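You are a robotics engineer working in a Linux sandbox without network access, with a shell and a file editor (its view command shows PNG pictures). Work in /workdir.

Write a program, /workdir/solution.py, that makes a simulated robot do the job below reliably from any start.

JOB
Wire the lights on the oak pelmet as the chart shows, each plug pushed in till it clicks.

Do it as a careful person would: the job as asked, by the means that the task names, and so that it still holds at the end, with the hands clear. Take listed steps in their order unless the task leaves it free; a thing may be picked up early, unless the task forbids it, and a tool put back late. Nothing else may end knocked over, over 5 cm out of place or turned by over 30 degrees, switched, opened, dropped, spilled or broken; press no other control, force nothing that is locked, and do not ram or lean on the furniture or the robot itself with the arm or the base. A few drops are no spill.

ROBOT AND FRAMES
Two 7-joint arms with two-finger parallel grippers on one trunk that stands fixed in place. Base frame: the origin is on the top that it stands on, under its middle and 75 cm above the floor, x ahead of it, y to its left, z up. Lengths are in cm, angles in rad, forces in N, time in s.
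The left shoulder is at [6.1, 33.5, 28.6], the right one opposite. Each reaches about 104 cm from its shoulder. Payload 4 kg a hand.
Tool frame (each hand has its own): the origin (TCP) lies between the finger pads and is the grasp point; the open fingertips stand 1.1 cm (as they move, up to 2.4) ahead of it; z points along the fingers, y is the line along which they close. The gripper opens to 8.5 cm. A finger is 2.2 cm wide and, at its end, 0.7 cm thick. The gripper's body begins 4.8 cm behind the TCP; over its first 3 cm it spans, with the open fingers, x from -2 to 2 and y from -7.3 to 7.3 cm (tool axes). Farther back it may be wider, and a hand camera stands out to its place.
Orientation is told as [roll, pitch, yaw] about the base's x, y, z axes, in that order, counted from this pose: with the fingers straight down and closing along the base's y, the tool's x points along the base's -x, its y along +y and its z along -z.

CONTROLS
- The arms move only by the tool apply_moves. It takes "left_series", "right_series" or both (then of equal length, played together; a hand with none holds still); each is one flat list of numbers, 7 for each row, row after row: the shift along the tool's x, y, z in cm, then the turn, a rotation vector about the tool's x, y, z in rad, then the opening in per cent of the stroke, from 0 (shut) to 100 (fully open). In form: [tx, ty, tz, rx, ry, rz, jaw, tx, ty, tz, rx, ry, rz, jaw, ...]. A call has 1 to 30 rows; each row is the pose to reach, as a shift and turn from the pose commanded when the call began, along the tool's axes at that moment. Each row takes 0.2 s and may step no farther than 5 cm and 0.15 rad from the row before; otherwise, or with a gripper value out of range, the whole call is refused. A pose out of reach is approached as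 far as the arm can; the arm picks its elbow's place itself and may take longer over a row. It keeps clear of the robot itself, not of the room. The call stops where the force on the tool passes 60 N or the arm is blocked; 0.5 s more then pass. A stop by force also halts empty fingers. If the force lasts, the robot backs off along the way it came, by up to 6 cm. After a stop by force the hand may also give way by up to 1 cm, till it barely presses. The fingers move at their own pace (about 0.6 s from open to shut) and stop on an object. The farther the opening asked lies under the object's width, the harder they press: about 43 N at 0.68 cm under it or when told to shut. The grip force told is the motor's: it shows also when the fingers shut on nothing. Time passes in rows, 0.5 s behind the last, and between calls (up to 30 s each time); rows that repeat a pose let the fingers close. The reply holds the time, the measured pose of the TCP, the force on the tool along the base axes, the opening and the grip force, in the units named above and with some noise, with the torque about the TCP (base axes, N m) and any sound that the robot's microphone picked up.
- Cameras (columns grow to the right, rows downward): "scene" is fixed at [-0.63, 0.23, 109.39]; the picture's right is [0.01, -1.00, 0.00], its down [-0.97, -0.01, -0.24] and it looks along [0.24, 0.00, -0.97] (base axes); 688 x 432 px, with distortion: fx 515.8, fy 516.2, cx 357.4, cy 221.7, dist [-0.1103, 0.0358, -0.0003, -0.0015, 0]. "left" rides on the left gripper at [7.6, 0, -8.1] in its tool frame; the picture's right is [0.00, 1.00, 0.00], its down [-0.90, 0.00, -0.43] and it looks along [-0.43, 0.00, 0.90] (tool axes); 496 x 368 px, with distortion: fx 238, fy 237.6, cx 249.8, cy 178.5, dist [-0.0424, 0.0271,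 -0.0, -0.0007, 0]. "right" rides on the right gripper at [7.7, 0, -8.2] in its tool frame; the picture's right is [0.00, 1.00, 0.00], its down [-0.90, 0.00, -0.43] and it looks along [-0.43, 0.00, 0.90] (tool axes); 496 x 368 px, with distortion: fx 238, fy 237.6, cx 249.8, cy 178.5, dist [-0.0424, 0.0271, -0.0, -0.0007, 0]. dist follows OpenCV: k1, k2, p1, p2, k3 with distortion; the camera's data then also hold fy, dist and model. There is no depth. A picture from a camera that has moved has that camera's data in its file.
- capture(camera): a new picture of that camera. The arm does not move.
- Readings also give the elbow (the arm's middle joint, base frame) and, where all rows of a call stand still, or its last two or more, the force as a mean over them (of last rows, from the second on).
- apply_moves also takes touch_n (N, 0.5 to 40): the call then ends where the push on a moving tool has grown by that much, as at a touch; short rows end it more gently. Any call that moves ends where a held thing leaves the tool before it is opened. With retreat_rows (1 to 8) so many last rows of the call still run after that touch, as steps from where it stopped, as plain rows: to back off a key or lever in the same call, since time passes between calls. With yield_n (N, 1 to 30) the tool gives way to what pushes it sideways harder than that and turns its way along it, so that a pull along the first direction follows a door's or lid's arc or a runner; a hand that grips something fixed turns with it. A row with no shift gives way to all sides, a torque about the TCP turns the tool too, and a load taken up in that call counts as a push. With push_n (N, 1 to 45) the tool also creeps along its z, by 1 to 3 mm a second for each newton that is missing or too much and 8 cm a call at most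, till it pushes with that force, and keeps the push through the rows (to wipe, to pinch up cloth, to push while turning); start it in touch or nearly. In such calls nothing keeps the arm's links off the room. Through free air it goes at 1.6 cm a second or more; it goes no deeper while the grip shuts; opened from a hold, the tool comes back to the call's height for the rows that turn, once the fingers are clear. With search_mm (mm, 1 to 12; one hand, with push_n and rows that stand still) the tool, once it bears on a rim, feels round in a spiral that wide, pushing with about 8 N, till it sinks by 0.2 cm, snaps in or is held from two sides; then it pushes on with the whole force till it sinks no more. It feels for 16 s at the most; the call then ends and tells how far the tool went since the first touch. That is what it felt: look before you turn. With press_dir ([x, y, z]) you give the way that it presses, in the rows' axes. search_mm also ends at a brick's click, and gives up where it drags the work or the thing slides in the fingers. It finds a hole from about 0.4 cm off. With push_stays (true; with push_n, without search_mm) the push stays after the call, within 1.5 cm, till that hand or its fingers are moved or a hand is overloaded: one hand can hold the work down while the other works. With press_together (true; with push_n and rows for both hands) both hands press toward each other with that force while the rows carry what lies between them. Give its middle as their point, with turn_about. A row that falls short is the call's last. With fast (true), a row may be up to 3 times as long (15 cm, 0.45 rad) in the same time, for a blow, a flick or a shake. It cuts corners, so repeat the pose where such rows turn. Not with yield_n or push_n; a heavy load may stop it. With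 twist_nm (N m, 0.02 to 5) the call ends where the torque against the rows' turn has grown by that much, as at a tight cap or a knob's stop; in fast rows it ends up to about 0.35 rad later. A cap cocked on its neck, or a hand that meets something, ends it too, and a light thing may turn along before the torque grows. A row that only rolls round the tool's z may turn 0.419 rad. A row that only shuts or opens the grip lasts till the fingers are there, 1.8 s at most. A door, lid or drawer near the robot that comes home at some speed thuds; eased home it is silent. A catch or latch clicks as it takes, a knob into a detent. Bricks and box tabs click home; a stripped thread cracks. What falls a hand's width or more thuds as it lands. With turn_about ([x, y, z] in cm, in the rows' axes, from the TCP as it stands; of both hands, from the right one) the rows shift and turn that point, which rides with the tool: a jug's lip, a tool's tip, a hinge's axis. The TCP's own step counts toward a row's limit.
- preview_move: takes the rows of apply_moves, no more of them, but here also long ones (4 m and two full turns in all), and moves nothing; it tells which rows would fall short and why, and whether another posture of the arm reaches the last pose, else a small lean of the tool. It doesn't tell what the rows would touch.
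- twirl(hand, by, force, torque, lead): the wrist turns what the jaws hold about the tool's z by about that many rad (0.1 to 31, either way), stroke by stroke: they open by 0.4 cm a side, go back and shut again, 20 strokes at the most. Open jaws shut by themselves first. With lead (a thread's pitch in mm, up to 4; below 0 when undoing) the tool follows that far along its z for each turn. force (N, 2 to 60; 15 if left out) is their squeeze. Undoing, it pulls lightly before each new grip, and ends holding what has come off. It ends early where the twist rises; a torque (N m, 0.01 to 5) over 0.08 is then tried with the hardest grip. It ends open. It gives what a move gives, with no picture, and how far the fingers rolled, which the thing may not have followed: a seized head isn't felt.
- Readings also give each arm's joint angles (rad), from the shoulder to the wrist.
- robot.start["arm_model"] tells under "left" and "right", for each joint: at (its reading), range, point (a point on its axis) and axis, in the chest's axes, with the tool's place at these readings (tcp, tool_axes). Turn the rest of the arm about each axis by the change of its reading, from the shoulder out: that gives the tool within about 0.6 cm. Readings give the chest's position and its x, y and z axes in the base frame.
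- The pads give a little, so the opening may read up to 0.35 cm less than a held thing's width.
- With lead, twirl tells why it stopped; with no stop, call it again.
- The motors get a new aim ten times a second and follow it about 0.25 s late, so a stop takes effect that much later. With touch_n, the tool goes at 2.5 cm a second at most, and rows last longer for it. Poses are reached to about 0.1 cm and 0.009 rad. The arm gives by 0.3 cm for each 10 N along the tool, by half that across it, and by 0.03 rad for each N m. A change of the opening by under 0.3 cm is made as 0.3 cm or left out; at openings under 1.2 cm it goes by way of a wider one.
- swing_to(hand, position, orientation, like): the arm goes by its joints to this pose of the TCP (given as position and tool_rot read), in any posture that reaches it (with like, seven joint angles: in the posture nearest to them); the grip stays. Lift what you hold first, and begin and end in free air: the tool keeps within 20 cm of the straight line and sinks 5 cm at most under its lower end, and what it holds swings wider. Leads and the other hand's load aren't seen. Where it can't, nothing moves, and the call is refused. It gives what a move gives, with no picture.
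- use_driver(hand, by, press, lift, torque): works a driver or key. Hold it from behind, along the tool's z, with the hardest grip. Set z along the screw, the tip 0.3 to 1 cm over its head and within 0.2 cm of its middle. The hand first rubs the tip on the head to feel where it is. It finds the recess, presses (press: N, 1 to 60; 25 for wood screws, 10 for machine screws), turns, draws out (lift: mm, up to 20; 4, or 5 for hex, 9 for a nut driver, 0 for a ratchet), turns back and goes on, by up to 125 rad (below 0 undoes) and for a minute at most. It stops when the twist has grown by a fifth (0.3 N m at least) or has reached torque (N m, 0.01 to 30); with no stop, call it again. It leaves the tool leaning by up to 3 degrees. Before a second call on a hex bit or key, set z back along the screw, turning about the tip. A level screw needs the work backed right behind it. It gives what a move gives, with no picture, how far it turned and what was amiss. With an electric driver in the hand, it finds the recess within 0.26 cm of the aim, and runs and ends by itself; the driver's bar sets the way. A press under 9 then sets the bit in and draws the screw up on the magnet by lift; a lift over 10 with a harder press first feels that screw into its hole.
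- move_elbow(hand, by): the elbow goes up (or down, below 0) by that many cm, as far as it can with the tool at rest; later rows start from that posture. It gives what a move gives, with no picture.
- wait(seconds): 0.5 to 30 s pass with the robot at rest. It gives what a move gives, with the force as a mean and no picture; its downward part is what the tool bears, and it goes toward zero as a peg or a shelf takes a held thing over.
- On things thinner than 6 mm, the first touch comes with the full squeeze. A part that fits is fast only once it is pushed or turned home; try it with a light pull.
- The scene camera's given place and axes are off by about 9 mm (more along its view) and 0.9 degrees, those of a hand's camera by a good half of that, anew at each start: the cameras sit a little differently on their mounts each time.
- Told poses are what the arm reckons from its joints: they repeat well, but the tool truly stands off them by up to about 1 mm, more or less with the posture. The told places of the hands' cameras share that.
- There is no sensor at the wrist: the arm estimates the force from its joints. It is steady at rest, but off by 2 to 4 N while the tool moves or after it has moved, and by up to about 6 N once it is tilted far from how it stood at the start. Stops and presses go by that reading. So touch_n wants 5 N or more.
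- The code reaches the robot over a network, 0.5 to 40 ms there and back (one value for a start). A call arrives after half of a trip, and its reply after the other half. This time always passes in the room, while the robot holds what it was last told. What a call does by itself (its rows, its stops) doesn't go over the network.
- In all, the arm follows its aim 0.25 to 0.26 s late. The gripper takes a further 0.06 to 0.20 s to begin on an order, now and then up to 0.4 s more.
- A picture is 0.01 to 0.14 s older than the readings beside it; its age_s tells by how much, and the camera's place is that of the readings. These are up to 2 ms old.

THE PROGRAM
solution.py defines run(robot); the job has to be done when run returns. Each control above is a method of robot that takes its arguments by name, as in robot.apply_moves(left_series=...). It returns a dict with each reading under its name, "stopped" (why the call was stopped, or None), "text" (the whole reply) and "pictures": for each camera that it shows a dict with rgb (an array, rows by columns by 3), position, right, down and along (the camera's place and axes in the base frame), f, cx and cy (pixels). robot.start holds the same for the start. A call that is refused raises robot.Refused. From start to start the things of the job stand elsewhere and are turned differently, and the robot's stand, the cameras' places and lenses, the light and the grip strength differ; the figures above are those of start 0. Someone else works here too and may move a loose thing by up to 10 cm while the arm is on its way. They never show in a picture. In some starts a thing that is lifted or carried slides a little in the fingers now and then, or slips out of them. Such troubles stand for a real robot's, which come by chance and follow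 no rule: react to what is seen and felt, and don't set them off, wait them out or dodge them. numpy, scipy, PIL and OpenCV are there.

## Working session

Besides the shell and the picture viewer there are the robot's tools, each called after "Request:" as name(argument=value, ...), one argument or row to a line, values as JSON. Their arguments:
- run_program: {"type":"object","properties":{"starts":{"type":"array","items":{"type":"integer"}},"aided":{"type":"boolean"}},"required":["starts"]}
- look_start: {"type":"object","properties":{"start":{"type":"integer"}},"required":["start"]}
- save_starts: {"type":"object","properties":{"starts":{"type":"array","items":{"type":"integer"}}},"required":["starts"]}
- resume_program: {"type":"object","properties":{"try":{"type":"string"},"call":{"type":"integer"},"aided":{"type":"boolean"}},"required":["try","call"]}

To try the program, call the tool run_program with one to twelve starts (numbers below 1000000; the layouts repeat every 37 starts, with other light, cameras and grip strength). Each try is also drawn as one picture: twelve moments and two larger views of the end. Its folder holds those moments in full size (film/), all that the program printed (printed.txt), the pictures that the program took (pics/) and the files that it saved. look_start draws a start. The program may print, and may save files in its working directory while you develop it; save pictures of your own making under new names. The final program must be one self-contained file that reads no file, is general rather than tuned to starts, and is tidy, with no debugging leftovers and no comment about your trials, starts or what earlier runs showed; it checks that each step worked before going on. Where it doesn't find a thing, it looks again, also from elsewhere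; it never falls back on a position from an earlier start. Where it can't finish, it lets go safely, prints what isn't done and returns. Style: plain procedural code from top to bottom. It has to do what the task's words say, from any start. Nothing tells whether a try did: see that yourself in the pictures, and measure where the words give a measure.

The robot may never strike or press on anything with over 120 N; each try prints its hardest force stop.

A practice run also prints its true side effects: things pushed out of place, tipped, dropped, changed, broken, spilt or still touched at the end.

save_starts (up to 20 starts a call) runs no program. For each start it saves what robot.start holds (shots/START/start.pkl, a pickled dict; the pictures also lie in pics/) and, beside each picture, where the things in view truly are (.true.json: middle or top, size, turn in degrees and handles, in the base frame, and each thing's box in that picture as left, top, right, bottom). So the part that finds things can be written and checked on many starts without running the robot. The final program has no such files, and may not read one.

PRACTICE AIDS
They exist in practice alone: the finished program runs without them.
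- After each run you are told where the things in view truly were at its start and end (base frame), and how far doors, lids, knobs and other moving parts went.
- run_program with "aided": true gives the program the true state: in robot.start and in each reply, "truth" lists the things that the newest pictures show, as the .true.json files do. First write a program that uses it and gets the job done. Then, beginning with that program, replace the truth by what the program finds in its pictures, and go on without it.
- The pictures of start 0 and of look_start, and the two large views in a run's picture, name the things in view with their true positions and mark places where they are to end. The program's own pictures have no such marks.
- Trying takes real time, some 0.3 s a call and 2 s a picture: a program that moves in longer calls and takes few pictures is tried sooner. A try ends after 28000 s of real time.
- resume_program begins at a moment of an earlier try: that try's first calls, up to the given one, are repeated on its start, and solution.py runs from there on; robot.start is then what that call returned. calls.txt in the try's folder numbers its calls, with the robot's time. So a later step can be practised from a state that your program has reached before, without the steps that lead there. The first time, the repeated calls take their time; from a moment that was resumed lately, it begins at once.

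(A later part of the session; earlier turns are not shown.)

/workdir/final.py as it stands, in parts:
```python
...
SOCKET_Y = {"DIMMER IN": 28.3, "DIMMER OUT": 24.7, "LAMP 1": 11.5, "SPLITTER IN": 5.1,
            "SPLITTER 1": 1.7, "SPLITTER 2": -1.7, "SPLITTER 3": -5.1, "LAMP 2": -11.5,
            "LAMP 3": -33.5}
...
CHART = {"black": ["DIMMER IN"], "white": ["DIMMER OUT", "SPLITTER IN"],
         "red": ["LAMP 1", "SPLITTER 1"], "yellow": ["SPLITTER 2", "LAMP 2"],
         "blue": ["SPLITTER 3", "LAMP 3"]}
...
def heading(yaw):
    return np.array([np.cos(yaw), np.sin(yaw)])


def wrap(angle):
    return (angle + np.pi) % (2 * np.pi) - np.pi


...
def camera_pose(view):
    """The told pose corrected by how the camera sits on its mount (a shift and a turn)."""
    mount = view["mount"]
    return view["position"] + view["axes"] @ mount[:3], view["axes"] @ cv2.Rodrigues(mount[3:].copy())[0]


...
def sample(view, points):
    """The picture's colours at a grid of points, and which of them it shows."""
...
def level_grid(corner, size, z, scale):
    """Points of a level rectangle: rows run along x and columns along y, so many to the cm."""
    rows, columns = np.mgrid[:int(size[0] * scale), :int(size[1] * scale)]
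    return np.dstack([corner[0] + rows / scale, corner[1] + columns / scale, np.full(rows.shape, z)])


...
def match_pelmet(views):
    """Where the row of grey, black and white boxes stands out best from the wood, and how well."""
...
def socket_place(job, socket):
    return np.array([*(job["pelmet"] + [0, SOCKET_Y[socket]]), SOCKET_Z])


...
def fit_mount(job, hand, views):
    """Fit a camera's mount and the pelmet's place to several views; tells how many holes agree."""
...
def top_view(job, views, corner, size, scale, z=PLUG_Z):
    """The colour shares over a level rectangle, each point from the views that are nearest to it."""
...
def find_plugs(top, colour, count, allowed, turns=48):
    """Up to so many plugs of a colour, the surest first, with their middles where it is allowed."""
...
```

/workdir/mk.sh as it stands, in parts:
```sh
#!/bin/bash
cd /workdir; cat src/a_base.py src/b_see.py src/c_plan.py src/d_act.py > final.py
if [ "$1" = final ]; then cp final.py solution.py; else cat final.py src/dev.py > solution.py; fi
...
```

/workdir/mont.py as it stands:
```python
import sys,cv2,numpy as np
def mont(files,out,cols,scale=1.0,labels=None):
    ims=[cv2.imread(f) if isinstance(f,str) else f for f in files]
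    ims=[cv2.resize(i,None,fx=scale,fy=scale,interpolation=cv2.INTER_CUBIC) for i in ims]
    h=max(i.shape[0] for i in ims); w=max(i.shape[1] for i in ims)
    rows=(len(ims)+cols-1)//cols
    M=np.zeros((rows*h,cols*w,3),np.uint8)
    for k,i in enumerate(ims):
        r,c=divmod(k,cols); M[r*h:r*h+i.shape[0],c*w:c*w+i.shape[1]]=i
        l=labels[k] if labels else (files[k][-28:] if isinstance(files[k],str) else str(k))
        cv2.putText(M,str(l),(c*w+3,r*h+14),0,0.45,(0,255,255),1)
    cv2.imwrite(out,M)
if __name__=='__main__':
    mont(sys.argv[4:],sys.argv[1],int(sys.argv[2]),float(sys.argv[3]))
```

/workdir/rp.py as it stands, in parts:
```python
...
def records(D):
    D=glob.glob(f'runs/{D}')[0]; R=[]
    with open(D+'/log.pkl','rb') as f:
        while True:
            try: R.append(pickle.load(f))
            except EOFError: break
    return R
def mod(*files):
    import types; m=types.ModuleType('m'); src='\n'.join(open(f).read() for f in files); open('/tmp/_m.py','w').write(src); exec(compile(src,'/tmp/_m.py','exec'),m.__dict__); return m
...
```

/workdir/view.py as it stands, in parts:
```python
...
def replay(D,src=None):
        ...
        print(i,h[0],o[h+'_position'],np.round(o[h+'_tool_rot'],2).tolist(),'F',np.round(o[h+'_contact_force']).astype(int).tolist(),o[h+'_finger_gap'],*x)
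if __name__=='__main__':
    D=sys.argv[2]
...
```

```bash
cd /workdir; cat > cal.py <<'E'
from view import *
m=mod('final.py')
for D in sys.argv[1:]:
    o=replay(D); R=records(D); V=[v for k,v in sorted(o['views'].items())]
    t=[t for v in V[::-1] for t in v['truth'] if t['name']=='black plug' and t['centre'][2]>3][0]['centre']; true=np.array([t[0]+1.35,t[1]-28.3]); true=np.array([round((true[0]-34.45)/5)*5+34.45,round((true[1]-1)/5)*5+1])
    job={h:{'mount':np.zeros(6)} for h in ('left','right')}
    for v in V: v['mount']=job[v['hand']]['mount']
    job['pelmet'],sc=m.match_pelmet(V[:2]); k=2; out=[]
    for h in ('right','left'):
        vs=[]
        while V[k]['hand']==h and len(vs)<8: vs.append(V[k]); k+=1
        n=m.fit_mount(job,h,vs); out.append(f"{h[0]} {len(vs)} {n} {np.round(job['pelmet']-true,2)} {np.round(job[h]['mount'][:3],2)}")
    print(D,*out)
E
python3 cal.py 011_start{3,10,19,21,23,30} 010_start{0,2,5,7}
```

```text
011_start3 r 8 28 [ 0.03 -0.06] [ 0.02 -0.06  0.37] l 8 18 [ 0.04 -0.17] [-0.28  0.19  0.44]
011_start10 r 8 26 [-0.02 -0.09] [ 0.41  0.27 -0.52] l 8 22 [-0.08 -0.05] [-0.16 -0.26 -0.36]
011_start19 r 8 28 [ 0.05 -0.07] [ 0.21 -0.22 -0.44] l 8 26 [ 0.06 -0.01] [-0.1  -0.18 -0.61]
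011_start21 r 8 28 [ 0.02 -0.  ] [ 0.33 -0.27 -0.81] l 8 22 [0.1  0.08] [-0.25 -0.39  0.91]
011_start23 r 8 29 [0.07 0.07] [ 0.51 -0.57  0.16] l 8 25 [0.11 0.08] [ 0.07 -0.22 -1.19]
011_start30 r 8 27 [0.01 0.08] [ 0.26  0.07 -0.77] l 8 24 [-0.03  0.1 ] [ 0.57 -0.02 -0.27]
010_start0 r 8 28 [-0.06 -0.02] [ 0.25 -0.41  0.36] l 8 21 [-0.11  0.03] [ 0.08  0.54 -1.33]
010_start2 r 8 23 [-0.03 -0.03] [ 0.01 -0.16 -0.09] l 8 22 [0.23 0.01] [0.79 0.18 0.4 ]
010_start5 r 8 26 [-0.07 -0.01] [0.19 0.07 0.73] l 8 26 [ 0.05 -0.04] [-0.38 -0.25 -0.74]
010_start7 r 8 24 [-0.14  0.02] [-0.09  0.16 -0.6 ] l 8 23 [-0.06 -0.09] [-0.24 -0.03  0.21]
```

```bash
cd /workdir; cat > oor.py <<'E'
from rp import *
import re
for D in sys.argv[1:]:
    R=records(D); last=-9
    for i,(n,kw,o) in enumerate(R):
        if n=='apply_moves' and ('out of reach' in o['text'] or o['stopped']):
            h='left' if 'left_series' in kw else 'right'
            w=re.findall(r'\(row \d+: (.*?)\)?; short by ([\d.]+)',o['text'])
            if i-last>4: print(D[4:],i,h[0],np.round(o[h+'_position']).astype(int).tolist(),np.round(o[h+'_tool_rot'][1:],1).tolist(),(w[-1][0][:34],w[-1][1]) if w else str(o['stopped'])[:50], np.round(o[h+'_contact_force']).astype(int).tolist() if o['stopped'] else '')
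            last=i
E
python3 oor.py 011_start{3,10,19,21,23,30}
```

```text
start19 201 r [34, -8, 5] [0.0, -0.8] stopped in row 6 (right hand): the force on the to [-1, 0, 3]
start19 217 l [34, -8, 5] [-0.0, -0.8] stopped in row 5 (left hand): the force on the too [-1, 0, 4]
start19 263 r [34, -8, 5] [0.0, -0.8] stopped in row 6 (right hand): the force on the to [-1, 1, 1]
start19 377 l [34, -8, 5] [-0.0, -0.8] stopped in row 8 (left hand): the force on the too [-3, -1, 1]
start19 393 r [34, -8, 4] [0.0, -0.8] stopped in row 8 (right hand): the force on the to [-2, -1, 4]
start21 51 r [26, 36, 12] [-0.0, 0.4] ('joint 4 at its end (1 is at the sh', '0.6') 
start21 59 r [20, 32, 5] [-0.0, 0.4] ("the arm would meet the robot's bod", '1.3') 
start21 73 r [26, 36, 12] [0.0, 0.4] ('joint 4 at its end (1 is at the sh', '1.1') 
start21 78 r [20, 32, 6] [0.0, 0.4] ("the arm would meet the robot's bod", '0.3') 
start21 185 r [33, 31, 12] [0.3, -0.0] ('joint 4 at its end (1 is at the sh', '0.3') 
start21 255 r [19, 31, 11] [-0.0, 1.4] ("the arm would meet the robot's bod", '2.8') 
start21 354 r [22, -20, 9] [-0.0, -1.3] ('joint 4 at its end (1 is at the sh', '1.9') 
start23 260 r [37, -4, 6] [-0.0, -0.3] stopped in row 4 (right hand): the force on the to [-1, 2, 0]
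start23 339 r [24, -23, 9] [0.0, -1.2] ('joint 4 at its end (1 is at the sh', '1.8') 
start30 133 l [23, 22, 10] [0.0, 1.2] ('joint 4 at its end (1 is at the sh', '1.1') 
```

```bash
cd /workdir; cat > st.py <<'E'
# side-view pairs with truth, for the stereo estimate
from view import *
def pairs(Ds):
    out=[]
    for D in Ds:
        o=replay(D); V=o['views']; R=records(D)
        for k in sorted(V):
            if k+2 in V and V[k]['hand']==V[k+2]['hand'] and 8<V[k]['tcp'][2]<10.5 and 8<V[k+2]['tcp'][2]<10.5 and k>50 and abs(np.linalg.norm(V[k]['tcp']-V[k+2]['tcp'])-9)<3:
                a,b=V[k],V[k+2]; mid=(a['position']+b['position'])/2
                T=[t for t in b['truth'] if t['name'].endswith('plug')]
                if not T: continue
                t=min(T,key=lambda t:np.linalg.norm(np.array(t['centre'][:2])-mid[:2]))
                if np.linalg.norm(np.array(t['centre'][:2])-mid[:2])<2.5: out.append((D,k,a,b,t,o['pelmet']))
    return out
if __name__=='__main__':
    P=pairs(sys.argv[1:]); print(len(P)); print(P[0][4])
    print([(p[0][9:],p[1],p[4]['name'][:3],p[4]['centre'][2],p[4]['tilt']) for p in P if p[4]['centre'][2]>0.75 or p[4]['tilt']<87])
E
python3 st.py 011_start{3,10,19,21,23,30}
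```

```text
63
{'name': 'black plug', 'centre': [34.9, 24.6, 0.7], 'size': [1.4, 1.3, 4.6], 'yaw': -96.0, 'tilt': 90, 'foot_top_z': [0.0, 1.3]}
[('23', 206, 'blu', 1.3, 62), ('23', 256, 'blu', 1.4, 57), ('30', 194, 'whi', 0.8, 90)]
```

```bash
cd /workdir; cat > t5.py <<'E'
from view import *
m=mod('final.py'); ims=[]
for D in sys.argv[1:]:
    o=replay(D); V=o['views']; job={'pelmet':o['pelmet']}
    for k,v in sorted(V.items()):
        if k>50 and abs(v['tcp'][2]-12)<0.5:
            s=min(m.SOCKET_Y,key=lambda s:abs(m.SOCKET_Y[s]+o['pelmet'][1]-v['tcp'][1]))
            g=m.level_grid(m.socket_place(job,s)[:2]+[-5,-2.5],(6.5,5),3.75,24)
            im=m.sample(v,g)[0].astype(np.uint8)[::-1,::-1,::-1].copy(); im[36,:12]=(0,255,0); im[36+65,:12]=(0,255,0); ims.append(im)
mont(ims,'v/a.png',13,1,['']*len(ims))
E
python3 t5.py 011_start{3,10,19,21,23,30}
```

```text
(no output)
```

View /workdir/v/a.png

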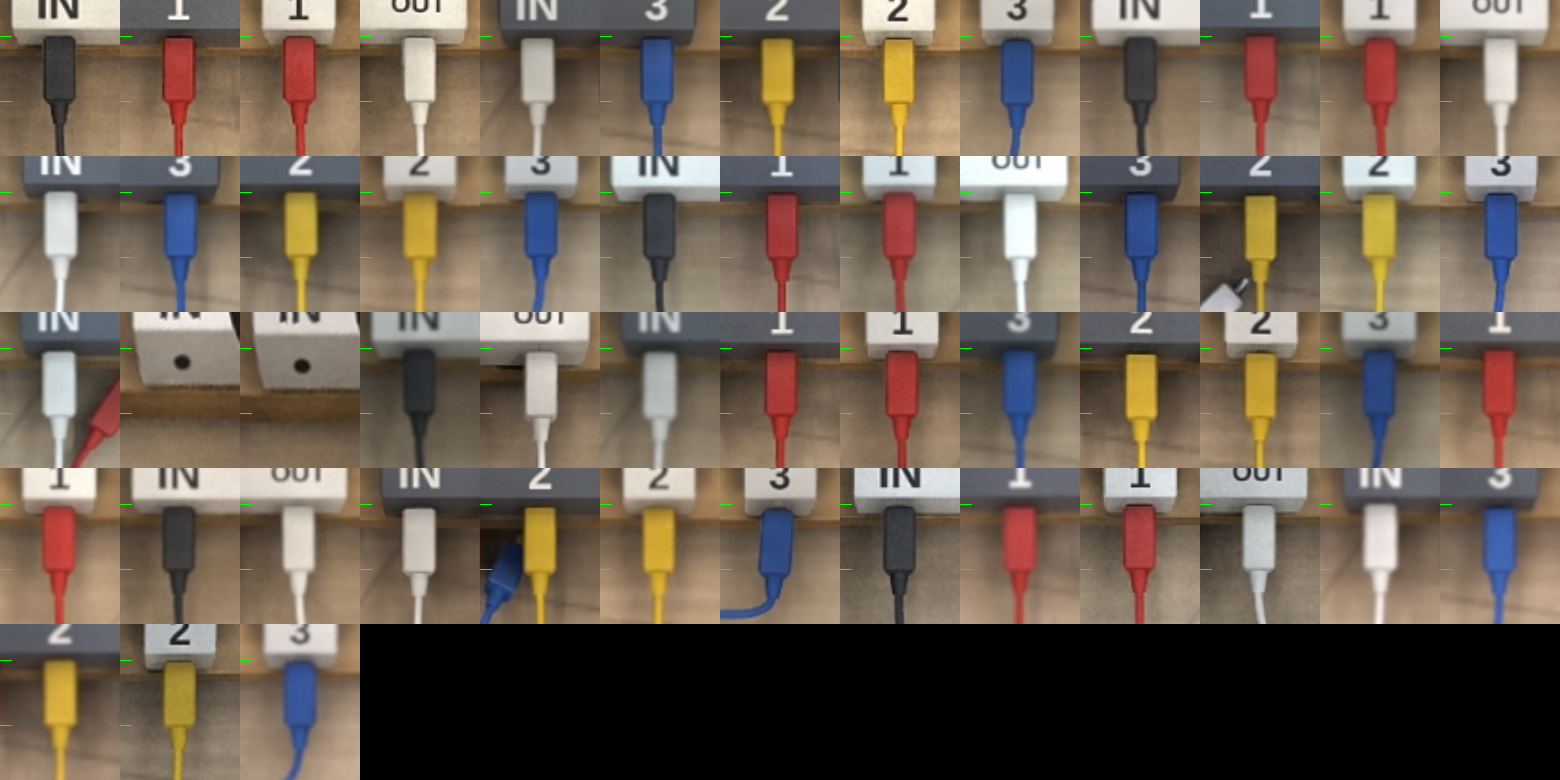

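```bash
cd /workdir; cat > t5.py <<'E'
from view import *
m=mod('final.py'); res={}
for D in sys.argv[1:]:
    o=replay(D); V=o['views']; job={'pelmet':o['pelmet']}
    for k,v in sorted(V.items()):
        if k>50 and abs(v['tcp'][2]-12)<0.3 and v['tool'][0,2]<-0.4:
            s=min(m.SOCKET_Y,key=lambda s:abs(m.SOCKET_Y[s]+o['pelmet'][1]-v['tcp'][1])); c=[c for c in m.CHART if s in m.CHART[c]][0]
            p=m.socket_place(job,s)[:2]
            top=m.top_view(job,[v],p+[-12,-7],(12,14),14,3.75)
            near=np.all(abs(top['points']-p-[-1.9,0])<[1.2,0.5],axis=-1)
            f=m.find_plugs(top,c,1,near)
            res.setdefault(c,[]).append(f"{f[0]['centre'][0]-p[0]:.2f}/{f[0]['score']:.2f}"+('' if abs(f[0]['yaw'])<0.2 else f"Y{f[0]['yaw']:.1f}") if f else 'None')
for c in res: print(c,*res[c])
E
python3 t5.py 011_start{3,10,19,21,23,30}
```

```text
black -1.64/0.87 -1.64/0.89 -1.64/0.91 -1.64/0.88 -1.64/0.90 -1.64/0.91
red -1.64/0.95 -1.64/0.95 -1.64/0.93 -1.64/0.95 -1.64/0.95 -1.64/0.95 -1.64/0.97 -1.64/0.96 -1.64/0.95 -1.64/0.95 -1.64/0.94 -1.64/0.95
white -1.64/0.90 -1.64/0.90 -1.64/0.94 -1.64/0.89 -1.64/0.92 -1.64/0.93 -1.71/0.90 -1.64/0.93 -1.64/0.95 -1.64/0.91 -1.64/0.90
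blue -1.64/0.88 -1.64/0.88 -1.64/0.87 -1.64/0.84 -1.64/0.90 -1.64/0.88 -1.64/0.86 -1.64/0.83 -1.64/0.87 -1.64/0.85 -1.64/0.79
yellow -1.71/0.96 -1.64/0.96 -1.64/0.95 -1.64/0.95 -1.71/0.97 -1.64/0.95 -1.71/0.98 -1.71/0.98 -1.71/0.97 -1.71/0.96 -1.64/0.94 -1.64/0.96
```

```bash
cd /workdir; cat > t6.py <<'E'
from st import *
m=mod('final.py'); res={}
for D,k,a,b,t,pel in pairs(sys.argv[1:]):
    c=t['name'].split()[0]; ctr=np.array(t['centre'][:2])+np.random.randn(2)*0.2; F=[]; S=[]
    for v in (a,b):
        top=m.top_view({'pelmet':pel},[v],ctr-8,(16,16),14)
        f=m.find_plugs(top,c,1,top['seen']&(np.linalg.norm(top['points']-ctr,axis=-1)<3),180)
        if not f: break
        f=f[0]; e=m.camera_pose(v)[0]; F.append(f); S.append((e[:2]-f['centre'])/(e[2]-0.65))
    if len(F)<2: print('none',D,k); continue
    lat=m.heading(F[0]['yaw']+np.pi/2); d=(S[0]-S[1])@lat
    tilt=np.degrees(np.arctan(m.wrap(F[0]['yaw']-F[1]['yaw'])/d)); raised=(F[1]['centre']-F[0]['centre'])@lat/d
    res.setdefault(c,[]).append(f"{tilt:.0f}/{raised:.1f}"+(f"[{90-t['tilt']}/{t['centre'][2]-.7:.1f}]" if t['tilt']<88 or t['centre'][2]>.75 else ''))
for c in res: print(c,*res[c])
E
python3 t6.py 011_start{3,10,19,21,23,30}
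```

```text
black -7/0.2 -4/0.3 -4/0.3 -4/0.2 -4/0.3 0/0.3
red -4/0.1 -4/0.2 -4/0.1 -7/0.3 -4/0.1 0/0.0 -4/0.2 -4/0.3 -4/0.1 -4/0.3 -4/0.1 -4/0.2 -4/0.2
white -3/0.5 -3/0.5 -7/0.5 -7/0.6 -4/0.5 -7/0.4 -4/0.5 -4/0.4 -4/0.4 -4/0.5 0/0.4 -4/0.5 -8/0.5 -3/0.6 -7/0.6 -7/0.6 -7/0.6 -7/0.6 -4/0.5[0/0.1]
blue 0/0.3 -3/0.4 -4/0.3 -4/0.4 -4/0.3 -4/0.2 -7/0.2 -7/0.3 23/0.8[28/0.6] 31/1.0[33/0.7] -4/0.2 -7/0.3 -4/0.3
yellow -7/0.3 -4/0.1 -4/0.3 -4/0.1 -4/0.1 0/0.0 -4/0.1 0/0.2 -4/0.1 -8/0.3 -4/0.1 -4/0.1
```

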